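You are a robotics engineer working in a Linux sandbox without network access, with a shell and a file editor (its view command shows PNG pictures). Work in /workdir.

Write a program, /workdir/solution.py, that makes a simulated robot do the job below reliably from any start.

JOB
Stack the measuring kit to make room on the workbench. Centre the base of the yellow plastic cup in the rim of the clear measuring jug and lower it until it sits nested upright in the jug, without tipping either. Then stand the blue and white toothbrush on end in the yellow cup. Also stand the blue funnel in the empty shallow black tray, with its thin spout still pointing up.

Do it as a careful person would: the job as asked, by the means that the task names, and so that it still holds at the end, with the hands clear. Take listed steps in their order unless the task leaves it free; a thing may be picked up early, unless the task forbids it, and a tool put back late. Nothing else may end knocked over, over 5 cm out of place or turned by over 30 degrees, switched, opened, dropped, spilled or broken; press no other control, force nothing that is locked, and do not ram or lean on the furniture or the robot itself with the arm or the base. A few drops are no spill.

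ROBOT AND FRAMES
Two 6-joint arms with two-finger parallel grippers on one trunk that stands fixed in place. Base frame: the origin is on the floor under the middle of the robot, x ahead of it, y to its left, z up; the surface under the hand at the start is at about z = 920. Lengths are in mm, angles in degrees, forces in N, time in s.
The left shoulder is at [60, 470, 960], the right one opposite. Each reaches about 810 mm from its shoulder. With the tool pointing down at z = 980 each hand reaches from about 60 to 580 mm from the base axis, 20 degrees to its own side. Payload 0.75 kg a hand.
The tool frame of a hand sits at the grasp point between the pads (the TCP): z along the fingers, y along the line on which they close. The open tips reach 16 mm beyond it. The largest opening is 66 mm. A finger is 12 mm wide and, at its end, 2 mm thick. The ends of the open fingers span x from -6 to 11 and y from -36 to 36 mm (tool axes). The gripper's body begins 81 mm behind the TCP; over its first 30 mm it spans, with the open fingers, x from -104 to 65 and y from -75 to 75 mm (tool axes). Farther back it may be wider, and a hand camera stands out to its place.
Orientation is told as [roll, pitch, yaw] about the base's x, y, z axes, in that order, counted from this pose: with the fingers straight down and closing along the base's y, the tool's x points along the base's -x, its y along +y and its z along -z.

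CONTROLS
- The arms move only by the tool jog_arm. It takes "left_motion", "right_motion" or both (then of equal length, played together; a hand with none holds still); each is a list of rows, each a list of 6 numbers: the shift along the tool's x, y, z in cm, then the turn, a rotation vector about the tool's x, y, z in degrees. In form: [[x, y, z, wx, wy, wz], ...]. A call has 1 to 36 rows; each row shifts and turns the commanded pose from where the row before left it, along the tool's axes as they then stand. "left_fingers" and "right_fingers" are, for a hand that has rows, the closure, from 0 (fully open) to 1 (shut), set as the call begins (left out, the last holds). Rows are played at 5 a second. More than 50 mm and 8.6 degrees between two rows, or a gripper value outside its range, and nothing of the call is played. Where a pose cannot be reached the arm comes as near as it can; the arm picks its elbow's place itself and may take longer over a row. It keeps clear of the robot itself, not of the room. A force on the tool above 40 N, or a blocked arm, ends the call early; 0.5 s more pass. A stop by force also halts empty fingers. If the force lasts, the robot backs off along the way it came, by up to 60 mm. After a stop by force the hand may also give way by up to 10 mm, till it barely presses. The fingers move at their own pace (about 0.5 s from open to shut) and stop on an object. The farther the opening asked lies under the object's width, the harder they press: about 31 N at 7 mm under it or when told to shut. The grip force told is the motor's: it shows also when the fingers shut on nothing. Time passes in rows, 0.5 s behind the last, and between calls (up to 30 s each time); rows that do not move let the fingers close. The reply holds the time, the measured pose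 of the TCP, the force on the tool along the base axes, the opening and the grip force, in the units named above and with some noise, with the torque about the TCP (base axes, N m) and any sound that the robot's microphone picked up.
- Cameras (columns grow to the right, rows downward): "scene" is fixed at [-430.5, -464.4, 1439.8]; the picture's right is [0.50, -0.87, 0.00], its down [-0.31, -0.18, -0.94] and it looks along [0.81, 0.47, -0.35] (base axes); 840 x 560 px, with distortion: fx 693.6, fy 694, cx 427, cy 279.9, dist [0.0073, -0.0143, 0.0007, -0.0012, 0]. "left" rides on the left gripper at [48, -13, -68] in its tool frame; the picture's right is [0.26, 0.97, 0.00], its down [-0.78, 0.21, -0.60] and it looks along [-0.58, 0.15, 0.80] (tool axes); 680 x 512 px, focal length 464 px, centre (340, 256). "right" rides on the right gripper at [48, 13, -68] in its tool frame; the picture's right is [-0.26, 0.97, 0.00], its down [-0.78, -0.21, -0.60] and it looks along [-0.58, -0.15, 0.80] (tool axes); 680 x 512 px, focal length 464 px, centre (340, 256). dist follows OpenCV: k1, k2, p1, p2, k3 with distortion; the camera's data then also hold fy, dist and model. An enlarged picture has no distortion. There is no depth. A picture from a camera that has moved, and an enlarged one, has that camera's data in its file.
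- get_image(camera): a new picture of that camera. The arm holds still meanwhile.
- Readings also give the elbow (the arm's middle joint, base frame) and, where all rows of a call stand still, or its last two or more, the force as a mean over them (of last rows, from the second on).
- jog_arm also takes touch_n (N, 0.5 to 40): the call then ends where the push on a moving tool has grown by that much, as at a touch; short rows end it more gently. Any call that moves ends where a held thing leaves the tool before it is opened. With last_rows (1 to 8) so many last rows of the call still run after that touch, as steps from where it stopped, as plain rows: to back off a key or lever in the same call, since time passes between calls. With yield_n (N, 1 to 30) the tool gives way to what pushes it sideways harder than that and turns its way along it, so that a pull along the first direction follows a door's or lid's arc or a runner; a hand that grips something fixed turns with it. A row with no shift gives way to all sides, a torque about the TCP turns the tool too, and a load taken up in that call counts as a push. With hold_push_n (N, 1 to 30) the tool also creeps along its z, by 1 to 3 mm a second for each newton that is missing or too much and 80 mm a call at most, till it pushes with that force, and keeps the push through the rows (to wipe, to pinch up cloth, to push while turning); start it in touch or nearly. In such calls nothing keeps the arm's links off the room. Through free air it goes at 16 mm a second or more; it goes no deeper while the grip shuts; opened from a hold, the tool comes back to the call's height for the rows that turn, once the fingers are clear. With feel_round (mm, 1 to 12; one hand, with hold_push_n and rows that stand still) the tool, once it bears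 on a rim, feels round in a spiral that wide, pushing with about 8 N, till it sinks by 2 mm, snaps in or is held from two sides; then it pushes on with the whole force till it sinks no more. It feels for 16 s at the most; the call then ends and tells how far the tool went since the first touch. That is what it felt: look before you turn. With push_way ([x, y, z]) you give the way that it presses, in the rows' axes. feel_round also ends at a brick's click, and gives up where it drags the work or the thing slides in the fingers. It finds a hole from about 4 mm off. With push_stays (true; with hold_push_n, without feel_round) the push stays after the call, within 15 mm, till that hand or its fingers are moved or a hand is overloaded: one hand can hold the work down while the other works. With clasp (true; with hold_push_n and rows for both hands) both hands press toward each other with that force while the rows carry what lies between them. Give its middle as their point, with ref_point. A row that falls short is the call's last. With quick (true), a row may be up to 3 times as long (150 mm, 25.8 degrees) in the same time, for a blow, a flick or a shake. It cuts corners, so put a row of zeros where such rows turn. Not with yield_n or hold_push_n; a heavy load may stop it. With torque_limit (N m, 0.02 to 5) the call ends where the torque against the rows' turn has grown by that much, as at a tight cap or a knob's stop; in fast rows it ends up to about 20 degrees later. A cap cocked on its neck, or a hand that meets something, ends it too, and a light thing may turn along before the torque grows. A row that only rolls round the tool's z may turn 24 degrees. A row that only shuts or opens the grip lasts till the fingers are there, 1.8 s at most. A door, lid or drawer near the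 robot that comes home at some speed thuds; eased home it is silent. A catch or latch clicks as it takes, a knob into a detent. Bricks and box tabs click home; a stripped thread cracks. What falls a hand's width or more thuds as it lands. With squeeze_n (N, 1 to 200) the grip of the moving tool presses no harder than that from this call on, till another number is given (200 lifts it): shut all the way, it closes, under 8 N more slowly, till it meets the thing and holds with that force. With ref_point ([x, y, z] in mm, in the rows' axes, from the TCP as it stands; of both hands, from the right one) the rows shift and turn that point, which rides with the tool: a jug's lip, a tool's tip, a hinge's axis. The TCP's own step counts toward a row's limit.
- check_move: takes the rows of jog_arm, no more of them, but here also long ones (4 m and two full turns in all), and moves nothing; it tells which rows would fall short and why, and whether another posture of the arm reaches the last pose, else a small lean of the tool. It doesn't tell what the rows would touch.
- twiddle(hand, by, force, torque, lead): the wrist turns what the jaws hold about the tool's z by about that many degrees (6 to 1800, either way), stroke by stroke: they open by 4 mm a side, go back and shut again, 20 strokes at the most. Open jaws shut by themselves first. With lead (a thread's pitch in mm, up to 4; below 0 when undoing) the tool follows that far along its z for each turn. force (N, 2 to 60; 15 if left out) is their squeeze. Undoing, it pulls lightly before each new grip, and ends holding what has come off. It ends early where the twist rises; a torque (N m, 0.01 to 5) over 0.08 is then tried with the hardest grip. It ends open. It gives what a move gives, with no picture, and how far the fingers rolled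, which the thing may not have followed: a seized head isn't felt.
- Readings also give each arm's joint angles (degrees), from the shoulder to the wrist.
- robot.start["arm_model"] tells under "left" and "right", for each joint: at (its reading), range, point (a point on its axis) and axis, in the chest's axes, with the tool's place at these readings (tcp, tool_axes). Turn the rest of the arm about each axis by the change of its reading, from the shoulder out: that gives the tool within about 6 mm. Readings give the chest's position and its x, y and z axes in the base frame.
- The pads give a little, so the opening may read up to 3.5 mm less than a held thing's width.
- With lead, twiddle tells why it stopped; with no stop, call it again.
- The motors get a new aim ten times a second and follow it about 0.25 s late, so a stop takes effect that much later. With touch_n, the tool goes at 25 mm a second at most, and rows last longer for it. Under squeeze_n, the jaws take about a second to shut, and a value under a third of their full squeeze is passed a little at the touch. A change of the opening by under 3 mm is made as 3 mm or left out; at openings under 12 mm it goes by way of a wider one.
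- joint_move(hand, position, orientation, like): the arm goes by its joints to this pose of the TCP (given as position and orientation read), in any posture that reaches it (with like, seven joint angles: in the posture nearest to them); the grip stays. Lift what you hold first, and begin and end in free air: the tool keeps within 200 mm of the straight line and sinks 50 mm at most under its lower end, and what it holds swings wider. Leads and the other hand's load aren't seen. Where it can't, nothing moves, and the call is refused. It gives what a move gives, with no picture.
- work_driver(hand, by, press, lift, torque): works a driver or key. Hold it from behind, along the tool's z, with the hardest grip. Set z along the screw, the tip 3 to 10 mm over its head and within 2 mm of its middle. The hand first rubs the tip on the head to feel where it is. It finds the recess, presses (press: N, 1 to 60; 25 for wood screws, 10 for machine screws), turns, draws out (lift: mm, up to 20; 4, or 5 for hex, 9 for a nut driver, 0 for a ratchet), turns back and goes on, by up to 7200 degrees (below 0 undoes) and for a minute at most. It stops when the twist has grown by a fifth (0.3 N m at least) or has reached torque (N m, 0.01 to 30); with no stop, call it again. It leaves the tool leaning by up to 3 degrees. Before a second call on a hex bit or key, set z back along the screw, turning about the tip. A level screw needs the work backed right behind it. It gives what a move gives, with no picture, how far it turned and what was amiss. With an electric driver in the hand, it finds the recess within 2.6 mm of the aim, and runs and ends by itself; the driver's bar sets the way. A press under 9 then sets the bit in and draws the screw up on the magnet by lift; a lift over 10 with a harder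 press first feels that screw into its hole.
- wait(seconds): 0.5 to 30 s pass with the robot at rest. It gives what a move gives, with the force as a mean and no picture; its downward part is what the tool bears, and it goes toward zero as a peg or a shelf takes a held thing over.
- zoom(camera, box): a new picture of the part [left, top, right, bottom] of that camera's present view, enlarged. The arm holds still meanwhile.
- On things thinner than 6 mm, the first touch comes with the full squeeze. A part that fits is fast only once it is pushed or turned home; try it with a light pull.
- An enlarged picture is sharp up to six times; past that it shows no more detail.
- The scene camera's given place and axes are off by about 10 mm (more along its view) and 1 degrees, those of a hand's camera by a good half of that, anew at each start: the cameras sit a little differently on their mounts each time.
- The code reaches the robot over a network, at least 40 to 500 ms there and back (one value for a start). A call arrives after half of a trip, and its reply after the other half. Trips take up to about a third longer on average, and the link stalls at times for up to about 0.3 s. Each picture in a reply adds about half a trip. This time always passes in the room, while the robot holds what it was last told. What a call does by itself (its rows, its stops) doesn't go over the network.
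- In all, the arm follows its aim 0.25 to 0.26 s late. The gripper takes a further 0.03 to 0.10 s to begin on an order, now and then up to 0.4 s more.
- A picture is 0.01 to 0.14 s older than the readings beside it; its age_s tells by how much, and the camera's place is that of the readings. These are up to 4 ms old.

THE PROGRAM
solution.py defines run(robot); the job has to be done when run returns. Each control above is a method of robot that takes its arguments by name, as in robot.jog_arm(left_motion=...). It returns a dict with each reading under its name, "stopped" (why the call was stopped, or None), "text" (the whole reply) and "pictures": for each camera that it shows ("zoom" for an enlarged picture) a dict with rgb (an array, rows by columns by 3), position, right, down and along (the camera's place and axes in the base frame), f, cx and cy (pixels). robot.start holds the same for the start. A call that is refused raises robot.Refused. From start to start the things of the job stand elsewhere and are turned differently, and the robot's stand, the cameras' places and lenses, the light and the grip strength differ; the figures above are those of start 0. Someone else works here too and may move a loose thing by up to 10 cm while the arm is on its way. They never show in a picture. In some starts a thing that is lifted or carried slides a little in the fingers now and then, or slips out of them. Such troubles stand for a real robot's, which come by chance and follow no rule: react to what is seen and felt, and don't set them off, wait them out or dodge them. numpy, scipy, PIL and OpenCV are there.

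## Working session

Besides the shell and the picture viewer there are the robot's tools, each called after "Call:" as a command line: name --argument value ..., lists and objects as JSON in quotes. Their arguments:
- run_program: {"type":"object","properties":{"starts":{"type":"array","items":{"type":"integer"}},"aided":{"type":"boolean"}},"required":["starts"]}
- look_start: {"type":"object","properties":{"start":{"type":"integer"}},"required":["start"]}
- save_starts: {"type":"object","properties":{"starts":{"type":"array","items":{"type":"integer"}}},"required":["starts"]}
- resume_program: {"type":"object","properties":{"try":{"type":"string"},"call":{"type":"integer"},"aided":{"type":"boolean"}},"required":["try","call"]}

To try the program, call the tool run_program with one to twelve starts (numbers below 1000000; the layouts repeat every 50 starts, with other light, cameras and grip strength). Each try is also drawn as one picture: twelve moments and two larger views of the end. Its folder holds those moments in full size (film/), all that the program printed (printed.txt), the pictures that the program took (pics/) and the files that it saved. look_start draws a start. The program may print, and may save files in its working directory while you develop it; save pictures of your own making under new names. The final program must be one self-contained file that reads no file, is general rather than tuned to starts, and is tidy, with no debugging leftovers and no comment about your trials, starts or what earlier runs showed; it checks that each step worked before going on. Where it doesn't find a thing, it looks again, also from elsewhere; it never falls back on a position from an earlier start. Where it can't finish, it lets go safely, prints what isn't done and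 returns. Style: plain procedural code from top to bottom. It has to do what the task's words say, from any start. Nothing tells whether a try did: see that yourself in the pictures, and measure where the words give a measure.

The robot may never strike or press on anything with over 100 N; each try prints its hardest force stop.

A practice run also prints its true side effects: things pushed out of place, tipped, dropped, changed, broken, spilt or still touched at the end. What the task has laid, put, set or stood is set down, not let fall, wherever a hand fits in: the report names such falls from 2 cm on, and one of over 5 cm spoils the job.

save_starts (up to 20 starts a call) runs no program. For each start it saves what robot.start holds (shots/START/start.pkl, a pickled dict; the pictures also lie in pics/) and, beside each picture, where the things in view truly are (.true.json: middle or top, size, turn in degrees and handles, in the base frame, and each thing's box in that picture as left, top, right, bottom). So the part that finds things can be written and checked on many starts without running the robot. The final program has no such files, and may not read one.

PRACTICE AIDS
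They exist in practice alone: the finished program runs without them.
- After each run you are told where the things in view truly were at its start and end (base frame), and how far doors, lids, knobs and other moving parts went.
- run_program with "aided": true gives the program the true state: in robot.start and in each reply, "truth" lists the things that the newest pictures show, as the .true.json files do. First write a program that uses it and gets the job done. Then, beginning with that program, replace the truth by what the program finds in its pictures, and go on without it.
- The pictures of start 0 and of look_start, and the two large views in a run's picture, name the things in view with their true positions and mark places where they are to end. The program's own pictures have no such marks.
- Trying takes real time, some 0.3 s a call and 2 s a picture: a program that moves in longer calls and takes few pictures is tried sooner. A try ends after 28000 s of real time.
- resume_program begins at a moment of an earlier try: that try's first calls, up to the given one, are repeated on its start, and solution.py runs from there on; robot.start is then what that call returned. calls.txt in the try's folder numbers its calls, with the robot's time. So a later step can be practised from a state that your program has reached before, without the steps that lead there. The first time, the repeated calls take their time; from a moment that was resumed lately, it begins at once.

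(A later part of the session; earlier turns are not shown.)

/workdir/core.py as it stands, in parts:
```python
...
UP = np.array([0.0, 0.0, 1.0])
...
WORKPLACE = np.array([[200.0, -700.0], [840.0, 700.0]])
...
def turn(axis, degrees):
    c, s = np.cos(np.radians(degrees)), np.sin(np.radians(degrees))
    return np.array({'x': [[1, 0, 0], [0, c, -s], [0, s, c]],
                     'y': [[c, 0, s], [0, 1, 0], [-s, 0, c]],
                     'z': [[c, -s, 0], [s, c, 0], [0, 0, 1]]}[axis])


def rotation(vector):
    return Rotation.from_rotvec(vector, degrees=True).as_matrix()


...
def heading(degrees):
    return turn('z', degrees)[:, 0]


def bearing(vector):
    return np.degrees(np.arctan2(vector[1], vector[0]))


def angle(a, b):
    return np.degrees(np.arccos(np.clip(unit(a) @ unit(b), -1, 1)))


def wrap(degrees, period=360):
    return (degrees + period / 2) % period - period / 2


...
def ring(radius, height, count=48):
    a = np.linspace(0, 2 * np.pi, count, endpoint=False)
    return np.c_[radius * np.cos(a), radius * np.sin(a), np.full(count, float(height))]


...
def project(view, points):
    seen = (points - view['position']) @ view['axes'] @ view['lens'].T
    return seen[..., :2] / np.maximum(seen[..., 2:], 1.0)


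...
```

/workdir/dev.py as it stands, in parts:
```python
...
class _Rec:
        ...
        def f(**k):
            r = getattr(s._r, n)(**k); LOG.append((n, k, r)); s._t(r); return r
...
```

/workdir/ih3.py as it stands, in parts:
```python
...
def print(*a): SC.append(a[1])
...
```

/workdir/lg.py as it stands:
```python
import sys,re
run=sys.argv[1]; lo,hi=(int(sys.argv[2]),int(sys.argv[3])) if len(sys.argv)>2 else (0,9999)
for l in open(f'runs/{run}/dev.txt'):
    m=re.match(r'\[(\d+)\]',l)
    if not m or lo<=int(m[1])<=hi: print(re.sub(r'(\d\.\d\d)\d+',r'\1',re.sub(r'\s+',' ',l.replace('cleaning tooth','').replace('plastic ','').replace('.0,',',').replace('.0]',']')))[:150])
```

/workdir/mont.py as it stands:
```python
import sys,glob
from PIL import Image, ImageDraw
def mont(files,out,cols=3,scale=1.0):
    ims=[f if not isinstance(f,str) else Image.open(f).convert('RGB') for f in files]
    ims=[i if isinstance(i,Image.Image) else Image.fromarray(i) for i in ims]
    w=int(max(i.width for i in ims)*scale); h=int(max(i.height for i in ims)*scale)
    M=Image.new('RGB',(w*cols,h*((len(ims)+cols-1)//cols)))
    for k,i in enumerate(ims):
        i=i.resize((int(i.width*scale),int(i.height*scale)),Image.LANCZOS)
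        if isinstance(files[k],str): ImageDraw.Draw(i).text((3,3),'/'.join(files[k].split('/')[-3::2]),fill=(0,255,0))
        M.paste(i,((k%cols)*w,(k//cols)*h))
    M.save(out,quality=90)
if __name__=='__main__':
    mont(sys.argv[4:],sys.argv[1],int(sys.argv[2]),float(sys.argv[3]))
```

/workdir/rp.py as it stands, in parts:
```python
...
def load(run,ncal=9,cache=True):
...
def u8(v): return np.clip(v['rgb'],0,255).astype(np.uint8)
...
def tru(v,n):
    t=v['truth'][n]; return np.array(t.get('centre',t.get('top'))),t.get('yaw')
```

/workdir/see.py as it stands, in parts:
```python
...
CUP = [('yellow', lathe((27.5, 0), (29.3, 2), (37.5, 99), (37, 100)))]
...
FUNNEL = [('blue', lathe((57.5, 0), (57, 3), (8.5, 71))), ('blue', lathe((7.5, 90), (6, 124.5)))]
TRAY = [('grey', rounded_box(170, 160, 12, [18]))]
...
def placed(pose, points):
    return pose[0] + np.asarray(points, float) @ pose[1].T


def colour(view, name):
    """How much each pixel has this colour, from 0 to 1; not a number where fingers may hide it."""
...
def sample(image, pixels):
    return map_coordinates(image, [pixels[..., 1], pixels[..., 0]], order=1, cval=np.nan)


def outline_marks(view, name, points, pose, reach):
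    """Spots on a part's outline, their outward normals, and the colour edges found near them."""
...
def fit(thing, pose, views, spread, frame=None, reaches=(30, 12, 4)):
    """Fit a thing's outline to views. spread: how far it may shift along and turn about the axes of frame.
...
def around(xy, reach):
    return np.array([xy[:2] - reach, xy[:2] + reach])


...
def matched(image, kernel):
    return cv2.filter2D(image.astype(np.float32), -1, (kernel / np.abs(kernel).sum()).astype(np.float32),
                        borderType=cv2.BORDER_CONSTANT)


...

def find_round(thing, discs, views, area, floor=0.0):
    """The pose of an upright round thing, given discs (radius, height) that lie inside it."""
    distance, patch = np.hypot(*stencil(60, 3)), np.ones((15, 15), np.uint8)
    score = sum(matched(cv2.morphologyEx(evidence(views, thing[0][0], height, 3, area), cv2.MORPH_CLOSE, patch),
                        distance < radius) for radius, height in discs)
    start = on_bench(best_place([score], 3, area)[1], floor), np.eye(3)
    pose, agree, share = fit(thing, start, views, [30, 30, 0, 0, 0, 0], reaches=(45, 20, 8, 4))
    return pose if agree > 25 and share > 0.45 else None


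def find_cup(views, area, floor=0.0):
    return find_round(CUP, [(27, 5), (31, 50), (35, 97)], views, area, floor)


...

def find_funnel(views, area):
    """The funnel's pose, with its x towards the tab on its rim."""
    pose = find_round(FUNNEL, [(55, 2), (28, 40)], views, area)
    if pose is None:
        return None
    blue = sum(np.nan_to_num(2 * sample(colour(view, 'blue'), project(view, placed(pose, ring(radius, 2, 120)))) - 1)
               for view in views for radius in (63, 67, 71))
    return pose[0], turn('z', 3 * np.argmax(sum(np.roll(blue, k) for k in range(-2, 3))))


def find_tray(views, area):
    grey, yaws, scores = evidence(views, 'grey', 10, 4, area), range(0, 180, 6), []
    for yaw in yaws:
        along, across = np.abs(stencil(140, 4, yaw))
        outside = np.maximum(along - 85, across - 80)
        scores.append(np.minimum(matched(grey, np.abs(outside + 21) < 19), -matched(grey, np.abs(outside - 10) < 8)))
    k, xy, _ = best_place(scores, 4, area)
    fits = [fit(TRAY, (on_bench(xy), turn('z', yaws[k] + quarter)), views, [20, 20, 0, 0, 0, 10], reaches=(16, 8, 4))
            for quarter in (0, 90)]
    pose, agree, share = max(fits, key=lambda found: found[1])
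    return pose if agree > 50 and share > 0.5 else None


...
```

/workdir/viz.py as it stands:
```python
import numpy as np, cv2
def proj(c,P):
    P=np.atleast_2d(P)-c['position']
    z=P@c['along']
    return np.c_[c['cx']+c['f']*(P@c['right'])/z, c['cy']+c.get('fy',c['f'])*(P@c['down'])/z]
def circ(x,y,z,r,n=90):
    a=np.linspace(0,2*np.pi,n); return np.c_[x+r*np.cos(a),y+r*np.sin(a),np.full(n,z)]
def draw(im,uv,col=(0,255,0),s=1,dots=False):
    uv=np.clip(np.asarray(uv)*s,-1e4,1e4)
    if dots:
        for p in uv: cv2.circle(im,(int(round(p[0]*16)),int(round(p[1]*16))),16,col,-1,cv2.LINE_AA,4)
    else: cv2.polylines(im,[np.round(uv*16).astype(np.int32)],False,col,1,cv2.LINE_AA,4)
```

View /workdir/v/a.jpg

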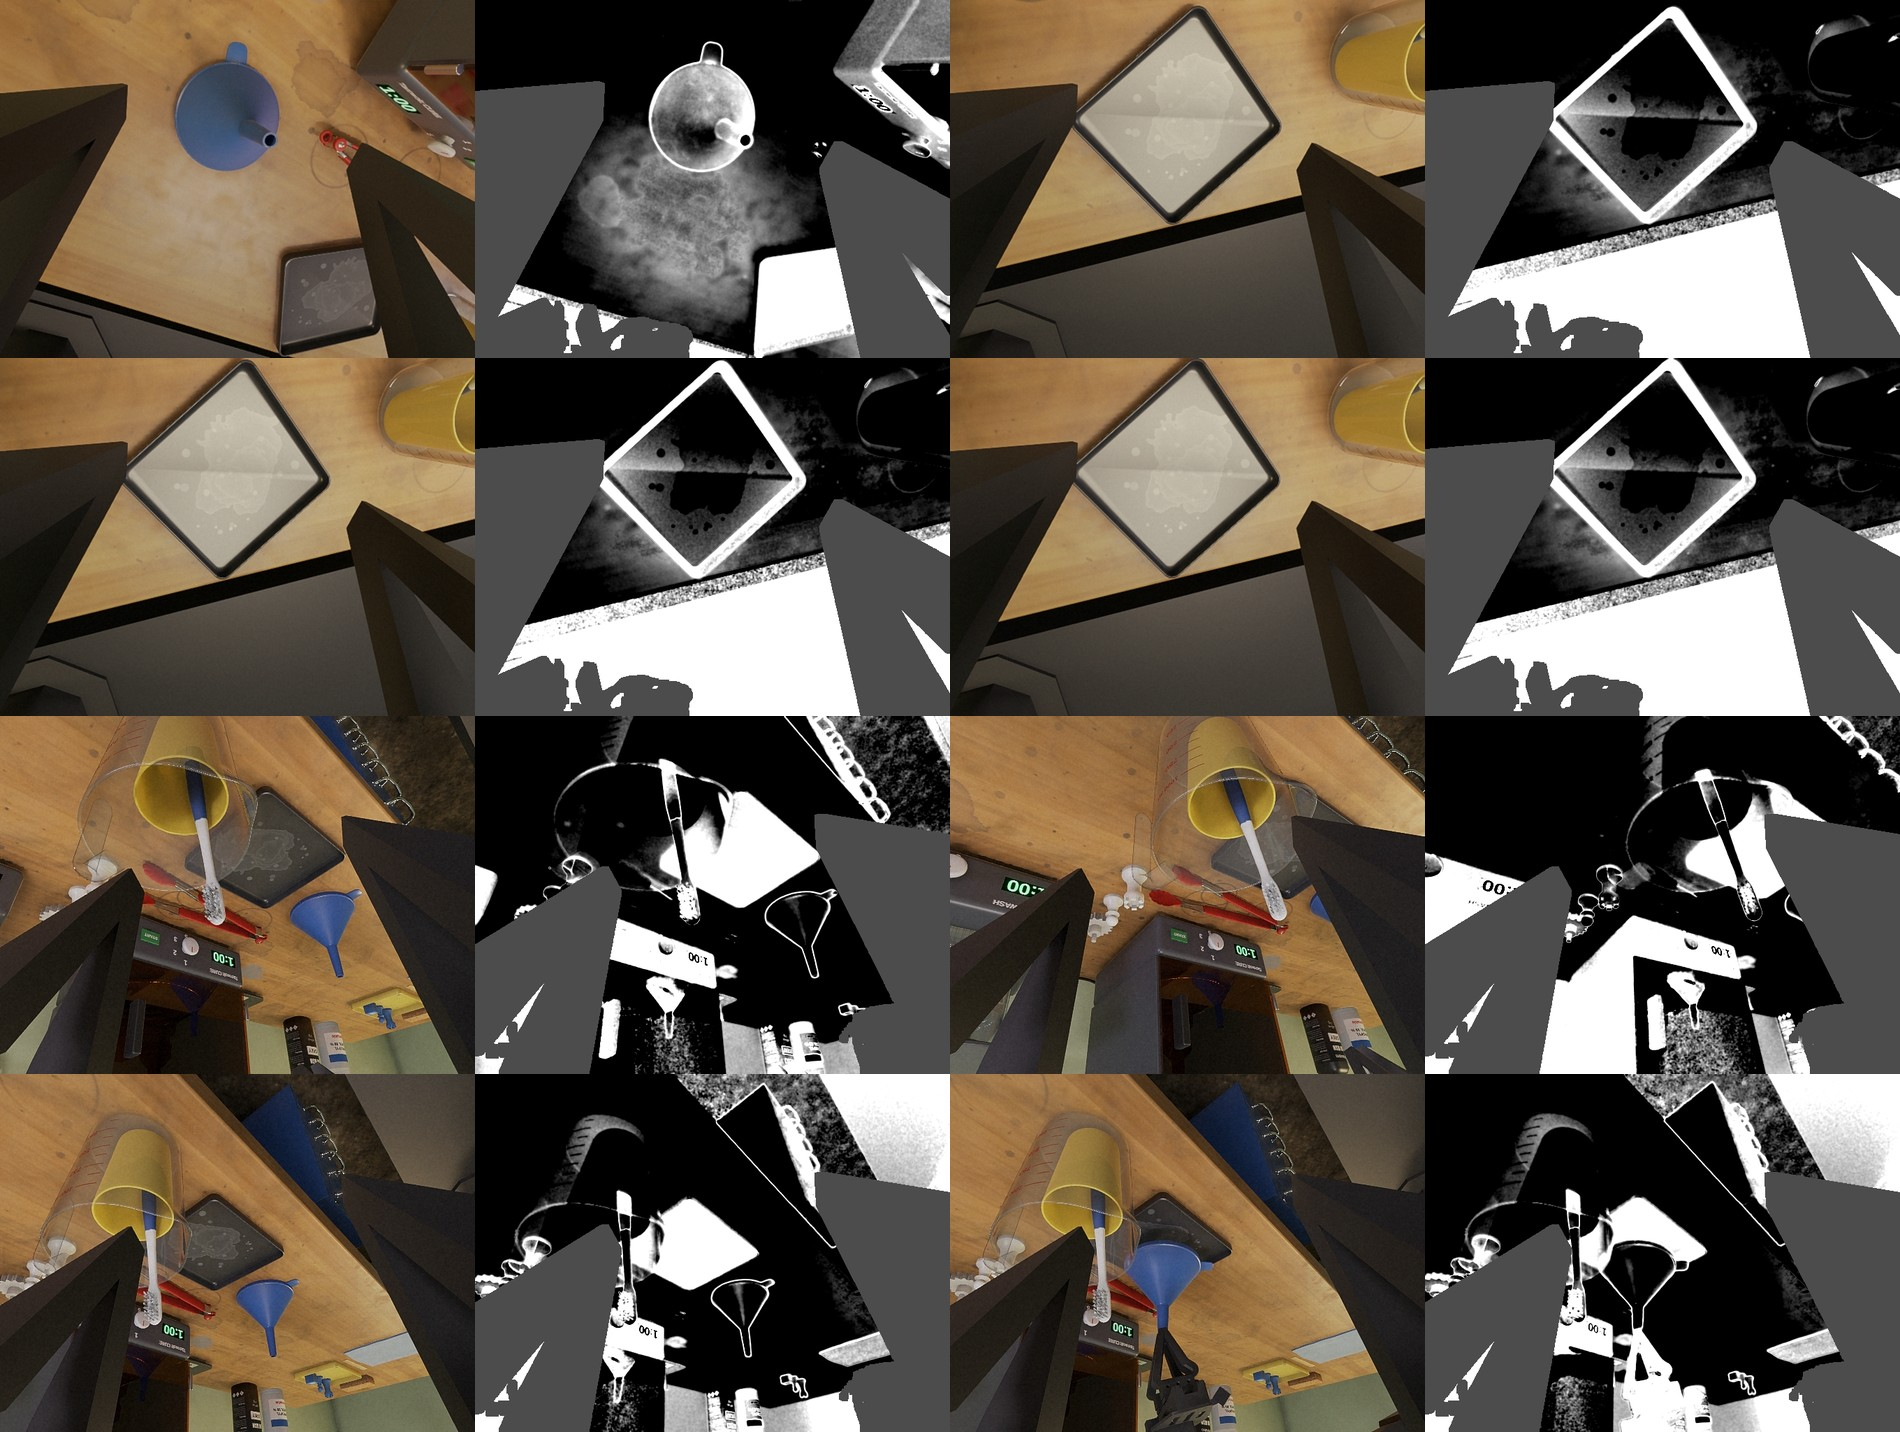

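```bash
cd /workdir && for s in 53 62; do echo == $s; python lg.py 013_start$s | sed -n '/SABOTAGE funnel/,$p' | cut -c1-130 | head -24; done; python - <<'EOF'
from rp import *
ims=[]
for run,calls in (('013_start53',range(161,168)),('013_start62',range(161,168)),('013_start55',(163,167)),('013_start50',range(205,230)),('013_start59',range(66,72)),('013_start60',range(55,61))):
    arms,V=load(run)
    for v in V['right']+V['left']:
        if v['call'] in calls:
            im=u8(v).copy(); cv2.putText(im,'%s %d %s'%(run[-2:],v['call'],v['arm']['hand']),(8,500),0,1,(0,255,0),2); ims.append(im)
mont(ims[:12],'v/a.jpg',4,.65)
EOF
```

```text
== 53
[160] SABOTAGE funnel [ 368.9 342.9 1070. ] 
[161] T funnel [341, 370, 991] tilt 8 yaw -126.0 
[168] in tray [-146.7 3.4 9.6] 0.94 
[172] post tray [0.1 7.1 0. ] 
[176] close funnel 57 0.41 [0.7 1.7 8.1] 
[176] the funnel is not where it was 
[179] in tray [-129.4 3.6 9.4] 2.88 
[183] post tray [1.5 6. 0. ] 
[187] close funnel 58 0.42 [1.1 1.8 7.5] 
[187] the funnel is not where it was 
[190] in tray [-130.8 4.1 9.6] 2.93 
[194] post tray [0.1 5. 0. ] 
[198] close funnel 56 0.41 [1.3 1.6 7.5] 
[198] the funnel is not where it was 
[201] in tray [-131.1 4.3 9.7] 1.97 
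[205] post tray [0.3 7. 0. ] 
[209] close funnel 56 0.41 [1.2 1.9 7.5] 
[209] the funnel is not where it was 
[212] in tray [-130.4 3.8 9.6] 1.64 
[216] post tray [1.7 5.9 0. ] 
[220] close funnel 55 0.4 [1.1 1.7 8. ] 
[220] the funnel is not where it was 
[223] in tray [-146.8 3.7 9.7] 2.82 
[225] done: the cup nested in the jug 
== 62
[160] SABOTAGE funnel [ 413.9 214.1 1064.3] 
[161] T funnel [407, 191, 996] tilt 10 yaw 152.0 
[166] looking round for the funnel 
[184] looking round for the funnel 
[202] done: the cup nested in the jug 
[202] done: the toothbrush stood in the cup 
[202] NOT done: the funnel stood in the tray 
```

View /workdir/v/a.jpg

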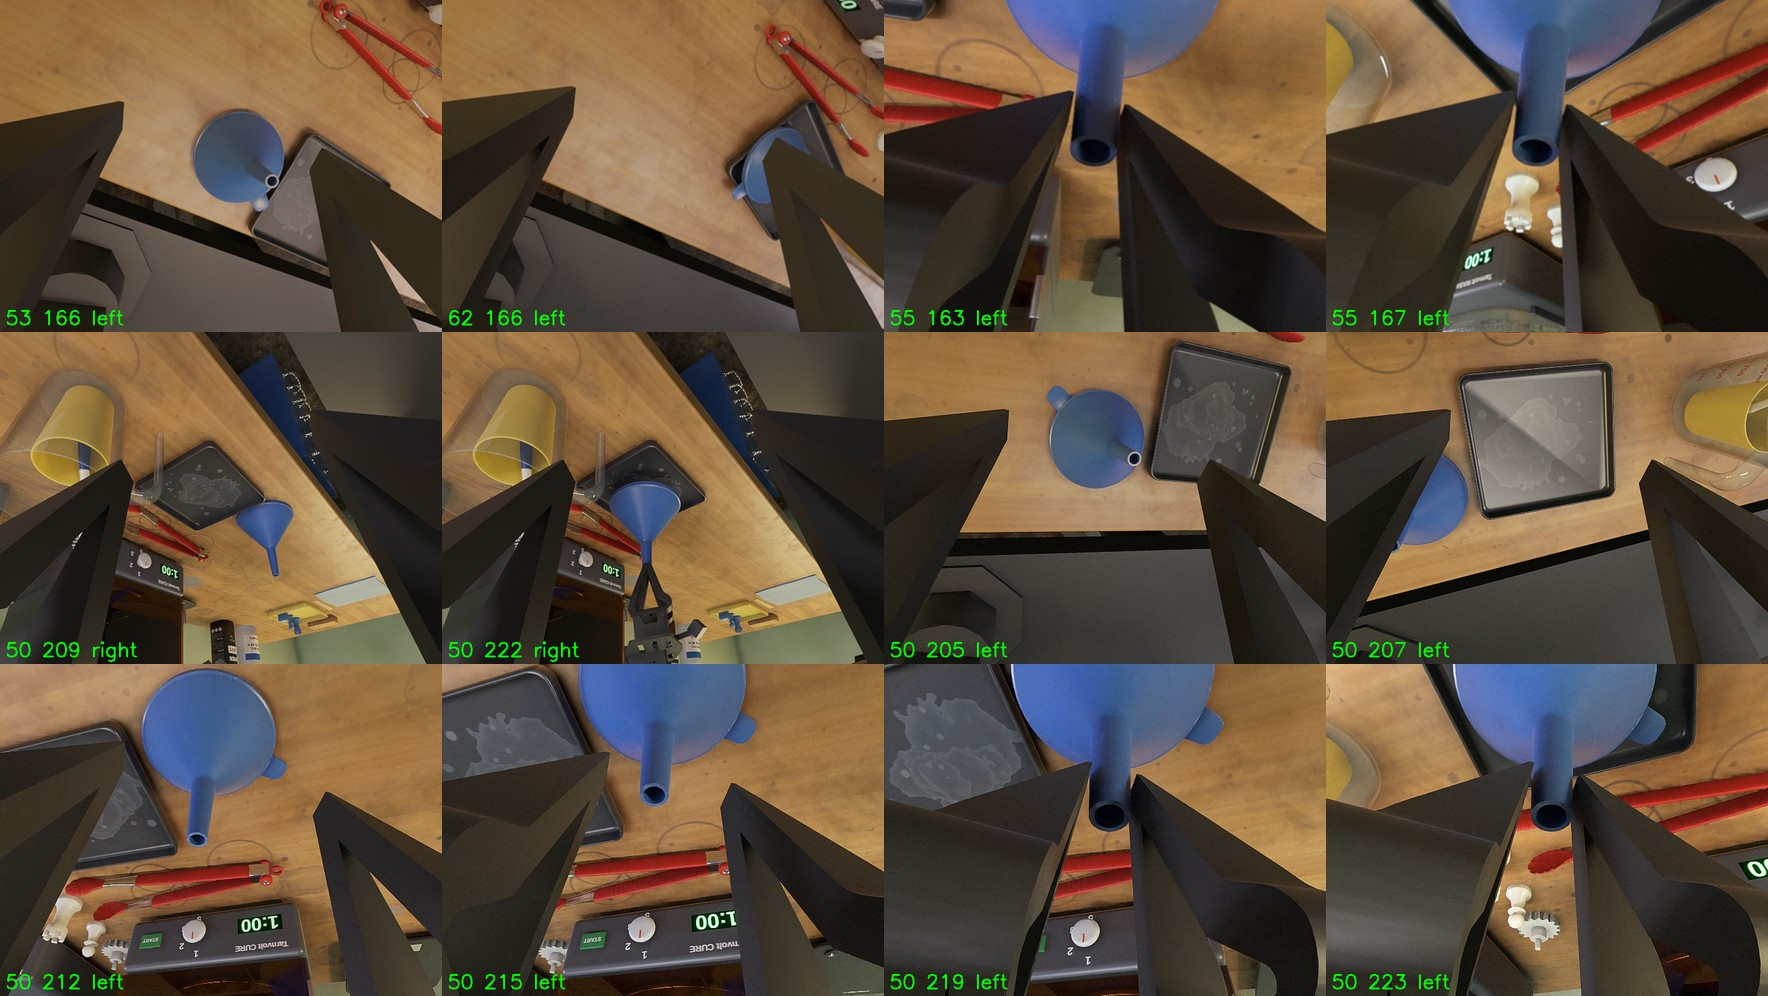

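```bash
cd /workdir && python - <<'EOF'
def sub(s,a,b):
    assert s.count(a)==1,(s.count(a),a); return s.replace(a,b)
s=open('see.py').read()
s=sub(s,'''        scores.append(np.minimum(matched(grey, np.abs(outside + 21) < 19), -matched(grey, np.abs(outside - 10) < 8)))
''','''        whole, wall = matched(grey, np.abs(outside + 21) < 19), matched(grey, np.abs(outside + 5) < 4)
        scores.append(np.minimum(np.maximum(whole, wall), -matched(grey, np.abs(outside - 10) < 8)))
''')
s=sub(s,'''def find_tray(views, area):
''','''def find_tray(views, area):
    """The tray's pose; its glossy floor may mirror a lamp, so its dark wall alone will do."""
''')
s=sub(s,'''def find_round(thing, discs, views, area, floor=0.0):
    """The pose of an upright round thing, given discs (radius, height) that lie inside it."""''','''def fit_round(thing, discs, views, area, floor=0.0):
    """The best fit of an upright round thing, given discs (radius, height) that lie inside it."""''')
s=sub(s,'''    pose, agree, share = fit(thing, start, views, [30, 30, 0, 0, 0, 0], reaches=(45, 20, 8, 4))
    return pose if agree > 25 and share > 0.45 else None
''','''    return fit(thing, start, views, [30, 30, 0, 0, 0, 0], reaches=(45, 20, 8, 4))
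''')
s=sub(s,'''    return find_round(CUP, [(27, 5), (31, 50), (35, 97)], views, area, floor)
''','''    pose, agree, share = fit_round(CUP, [(27, 5), (31, 50), (35, 97)], views, area, floor)
    return pose if agree > 25 and share > 0.45 else None
''')
a=s.index('def find_funnel'); b=s.index('def find_tray')
s=s[:a]+'''def find_funnel(views, area):
    """The funnel's pose, level or propped up on one side, with its x towards the tab on its rim."""
    level = fit_round(FUNNEL, [(55, 2), (28, 40)], views, area)
    propped = max((fit(FUNNEL, (level[0][0] + 10 * UP, rotation(9 * heading(yaw))), views, [8, 8, 2, 3, 3, 0], reaches=(16, 8, 4))
                   for yaw in range(0, 360, 45)), key=lambda found: found[1])
    tilted = angle(propped[0][1][:, 2], UP) > 5 and propped[1] > 1.15 * level[1]
    pose, agree, share = propped if tilted else level
    if agree <= 25 or share <= 0.45:
        return None
    blue = sum(np.nan_to_num(2 * sample(colour(view, 'blue'), project(view, placed(pose, ring(radius, 2, 120)))) - 1)
               for view in views for radius in (63, 67, 71))
    return pose[0], pose[1] @ turn('z', 3 * np.argmax(sum(np.roll(blue, k) for k in range(-2, 3))))


'''+s[b:]
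open('see.py','w').write(s)
EOF
cat > tf.py <<'EOF'
from rp import *
from multiprocessing import Pool
exec(open('job.py').read())
import sys,re,glob,builtins,time
def one(d):
    run=d[5:]; arms,V=load(run); out=[]
    txt=open(f'runs/{run}/dev.txt').read()
    calls=lambda k:[int(m) for m in re.findall(r'\[(\d+)\] '+k,txt)]
    byc={v['call']:v for v in V['left']+V['right']}
    def terr(v,t):
        if t is None: return 'None'
        c,y=tru(v,'draining tray^' if 'draining tray^' in v['truth'] else 'draining tray'); return '%.0f/%.0f'%(np.linalg.norm((t[0]-c)[:2]),wrap(bearing(t[1][:,0])-y,90))
    def ferr(v,f):
        if f is None: return 'None'
        t=v['truth']['funnel']; return '%.0f z%.0f t%.0f(%d)'%(np.linalg.norm((placed(f,(0,0,62))-t['centre'])[:2]),placed(f,(0,0,62))[2]-t['centre'][2],angle(f[1][:,2],UP),t['tilt'])
    v=V['left'][8]; out.append('survey T '+terr(v,find_tray(V['left'][:9],WORKPLACE))+' F '+ferr(v,find_funnel(V['left'][:9],WORKPLACE)))
    out.append('over F')
    for c in calls('in tray')[:4]+calls('looking round for the funnel')[:1]: v=byc[c]; out.append(ferr(v,find_funnel([v],around(np.array(v['truth']['funnel']['centre']),250)))+';')
    out.append('over T')
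    for c in calls('post tray')[:2]+calls('looking round for the tray')[:1]:
        v=[v for v in V['left'] if v['call']<=c][-1]; c0=tru(v,'draining tray^' if 'draining tray^' in v['truth'] else 'draining tray')[0]; out.append(terr(v,find_tray([v],around(c0,250))))
    out.append('watch')
    for c in calls('watch tray')[:3]:
        p=byc[max(k for k in calls('post tray') if k<c)]; v=byc[c]
        t=find_tray([p],around(c0,200))
        if t is None: out.append('None'); continue
        sh=lambda v,t:len(outline_marks(v,*TRAY[0],t,3)[1])
        null=max(sh(v,(t[0]+r*heading(a),t[1])) for r in (20,40,60,80,100) for a in range(0,360,10))
        out.append('%d/%d null %d %s;'%(sh(v,t),sh(p,t),null,terr(v,find_tray([v],around(c0,220)))))
    return run+' '+' '.join(out)
if __name__=='__main__':
    with Pool() as p:
        for r in p.imap(one,sorted(sum([glob.glob(f'runs/{a}_start*') for a in sys.argv[1:]],[]))): builtins.print(r)
EOF
time python tf.py 012 013 2>&1 | cut -c1-260 | head -40
```

```text
012_start1 survey T 3/-0 F 11 z0 t0(0) over F 12 z0 t0(0); 11 z-4 t0(0); over T 3/-0 watch 84/97 null 42 7/0;
012_start10 survey T 5/-0 F 16 z0 t0(0) over F 16 z0 t0(0); 15 z0 t0(0); 11 z-4 t0(0); over T 6/0 6/-0 watch 55/63 null 32 8/3;
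012_start11 survey T 2/-0 F 10 z0 t0(0) over F 10 z0 t0(0); 10 z0 t0(0); 10 z-4 t0(0); over T 2/-0 2/-0 watch 51/60 null 35 9/1;
012_start12 survey T 7/0 F 11 z0 t0(0) over F 10 z0 t0(0); 12 z4 t6(0); over T 5/0 watch 87/99 null 41 6/1;
012_start13 survey T 6/1 F 15 z0 t0(0) over F 14 z0 t0(0); 15 z-4 t0(0); over T 7/1 watch 77/91 null 37 5/2;
012_start14 survey T 5/-0 F 12 z0 t0(0) over F 13 z0 t0(0); 14 z-4 t0(0); over T 5/-0 4/-0 watch 77/89 null 40 9/-0;
012_start17 survey T 9/0 F 19 z0 t0(0) over F 17 z0 t0(0); 19 z0 t0(0); 20 z-4 t0(0); over T 9/0 9/0 watch 65/69 null 33 13/1;
012_start18 survey T 5/-0 F 12 z0 t0(0) over F 13 z0 t0(0); 15 z-4 t0(0); over T 5/-0 watch 84/99 null 46 9/-0;
012_start19 survey T 4/-1 F 17 z0 t0(0) over F 15 z0 t0(0); 14 z-4 t0(0); over T 5/-1 watch 76/89 null 41 8/-0;
012_start3 survey T 3/-0 F 12 z0 t0(0) over F 11 z0 t0(0); 12 z-4 t0(0); over T 4/-0 watch 78/94 null 41 8/-0;
012_start54 survey T 5/1 F 6 z0 t0(0) over F 6 z0 t0(0); 7 z-4 t0(0); over T 5/1 watch 75/96 null 47 5/1;
012_start8 survey T 5/-1 F 19 z0 t0(0) over F 19 z0 t0(0); 24 z5 t7(0); over T 6/-1 watch 78/94 null 38 12/0;
013_start50 survey T 6/-0 F 13 z0 t0(0) over F 14 z0 t0(0); 15 z0 t0(0); 14 z0 t0(0); 9 z5 t6(0); over T 5/-0 6/-0 watch 49/57 null 28 None; 61/76 null 34 10/-0;
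013_start51 survey T 5/-0 F 13 z0 t0(0) over F 13 z0 t0(0); 12 z-4 t0(0); 11 z-4 t0(0); over T 4/-0 4/-0 watch 56/61 null 30 10/2;
013_start53 survey T 3/-0 F 12 z0 t0(0) over F 11 z0 t0(0); 20 z2 t11(8); 20 z2 t11(8); 20 z2 t11(8); over T 4/-0 4/-0 watch
013_start55 survey T 3/0 F 8 z0 t0(0) over F 8 z0 t0(0); 8 z0 t0(0); 7 z0 t0(0); 8 z0 t0(0); over T 3/0 3/0 watch 48/72 null 33 None; 54/72 null 34 None; 51/73 null 40 None;
013_start56 survey T 2/-0 F 9 z0 t0(0) over F 10 z0 t0(0); 10 z0 t0(0); 10 z-4 t0(0); over T 1/-0 2/-0 watch 69/82 null 37 9/0;
013_start57 survey T 3/0 F 8 z0 t0(0) over F 6 z7 t8(0); 5 z7 t8(0); 5 z7 t8(0); 12 z5 t7(0); over T 3/0 3/0 watch 39/55 null 37 None; 59/74 null 34 10/-1;
013_start58 survey T 5/-1 F 19 z0 t0(0) over F 20 z0 t0(0); 19 z0 t0(0); 17 z-4 t0(0); over T 5/-1 5/-1 watch 54/66 null 34 11/-0;
013_start59 survey T 3/0 F 8 z0 t0(0) over F 10 z0 t0(0); 10 z0 t0(0); 12 z-4 t0(0); None; over T 2/-0 2/0 watch None
013_start60 survey T 6/-0 F 17 z0 t0(0) over F 16 z0 t0(0); 16 z0 t0(0); 17 z-4 t0(0); over T 7/-0 6/-0 watch 57/65 null 31 10/1;
013_start62 survey T 6/0 F 10 z0 t0(0) over F 9 z0 t0(0); 3 z-2 t5(10); over T 5/0 watch
013_start64 survey T 5/-0 F 12 z0 t0(0) over F 14 z0 t0(0); over T 5/-0 watch
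013_start69 survey T 6/-1 F 18 z0 t0(0) over F 16 z0 t0(0); 16 z0 t0(0); 15 z-4 t0(0); over T 6/-1 6/-1 watch 69/83 null 35 9/-1;
real	1m3.091s
user	1m55.019s
sys	0m2.385s
```

```bash
cd /workdir && cat > tg.py <<'EOF'
from rp import *
exec(open('job.py').read())
import re
ims=[]
for run,k in (('013_start57',0),('012_start8',1),('013_start62',-1),('013_start53',1)):
    arms,V=load(run); txt=open(f'runs/{run}/dev.txt').read()
    c=[int(m) for m in re.findall(r'\[(\d+)\] (?:in tray|looking round for the funnel)',txt)]
    v={v['call']:v for v in V['left']}[c[k] if k>=0 else c[1]]; views=[v]
    level=fit_round(FUNNEL,[(55,2),(28,40)],views,around(np.array(v['truth']['funnel']['centre']),250))
    F=[fit(FUNNEL,(level[0][0]+t*UP,rotation(t*heading(yaw))),views,[8,8,2,3,3,0],reaches=(16,8,4)) for t,yaw in [(0,0)]+[(9,y) for y in range(0,360,45)]]
    print(run,level[1:],[(f[1],round(f[0][0][2]-920),round(angle(f[0][1][:,2],UP))) for f in F])
    im=cv2.resize(u8(v),None,fx=2,fy=2,interpolation=cv2.INTER_CUBIC)
    for pose,col in ((level[0],(0,255,0)),(max(F,key=lambda f:f[1])[0],(255,0,0))):
        for n,p in FUNNEL: cv2.polylines(im,[cv2.convexHull((project(v,placed(pose,p))*2+.5).astype(np.int32))],True,col,1)
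    x,y=(project(v,level[0][0])*2).astype(int); im=np.pad(im,((250,250),(250,250),(0,0))); ims.append(im[y+30:y+500,x+30:x+500])
mont(ims,'v/a.jpg',4,1)
EOF
python tg.py
```

```text
013_start57 (np.int64(74), np.float64(0.7551020408163265)) [(np.int64(80), 2, 2), (np.int64(75), 8, 7), (np.int64(77), 7, 6), (np.int64(80), 5, 8), (np.int64(78), 5, 9), (np.int64(76), 4, 1), (np.int64(78), 5, 5), (np.int64(83), 7, 7), (np.int64(87), 7, 8)]
012_start8 (np.int64(64), np.float64(0.6530612244897959)) [(np.int64(75), 4, 2), (np.int64(74), 10, 4), (np.int64(76), 9, 7), (np.int64(77), 7, 5), (np.int64(77), 7, 6), (np.int64(72), 8, 6), (np.int64(71), 8, 5), (np.int64(68), 9, 5), (np.int64(68), 13, 8)]
013_start62 (np.int64(23), np.float64(0.6388888888888888)) [(np.int64(24), 3, 2), (np.int64(32), 12, 5), (np.int64(32), 12, 5), (np.int64(32), 11, 3), (np.int64(31), 11, 2), (np.int64(28), 10, 2), (np.int64(30), 10, 2), (np.int64(30), 11, 4), (np.int64(30), 11, 5)]
013_start53 (np.int64(54), np.float64(0.5625)) [(np.int64(75), 9, 1), (np.int64(73), 12, 4), (np.int64(75), 13, 8), (np.int64(76), 12, 8), (np.int64(80), 12, 11), (np.int64(75), 9, 10), (np.int64(77), 12, 11), (np.int64(75), 12, 5), (np.int64(76), 12, 5)]
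```

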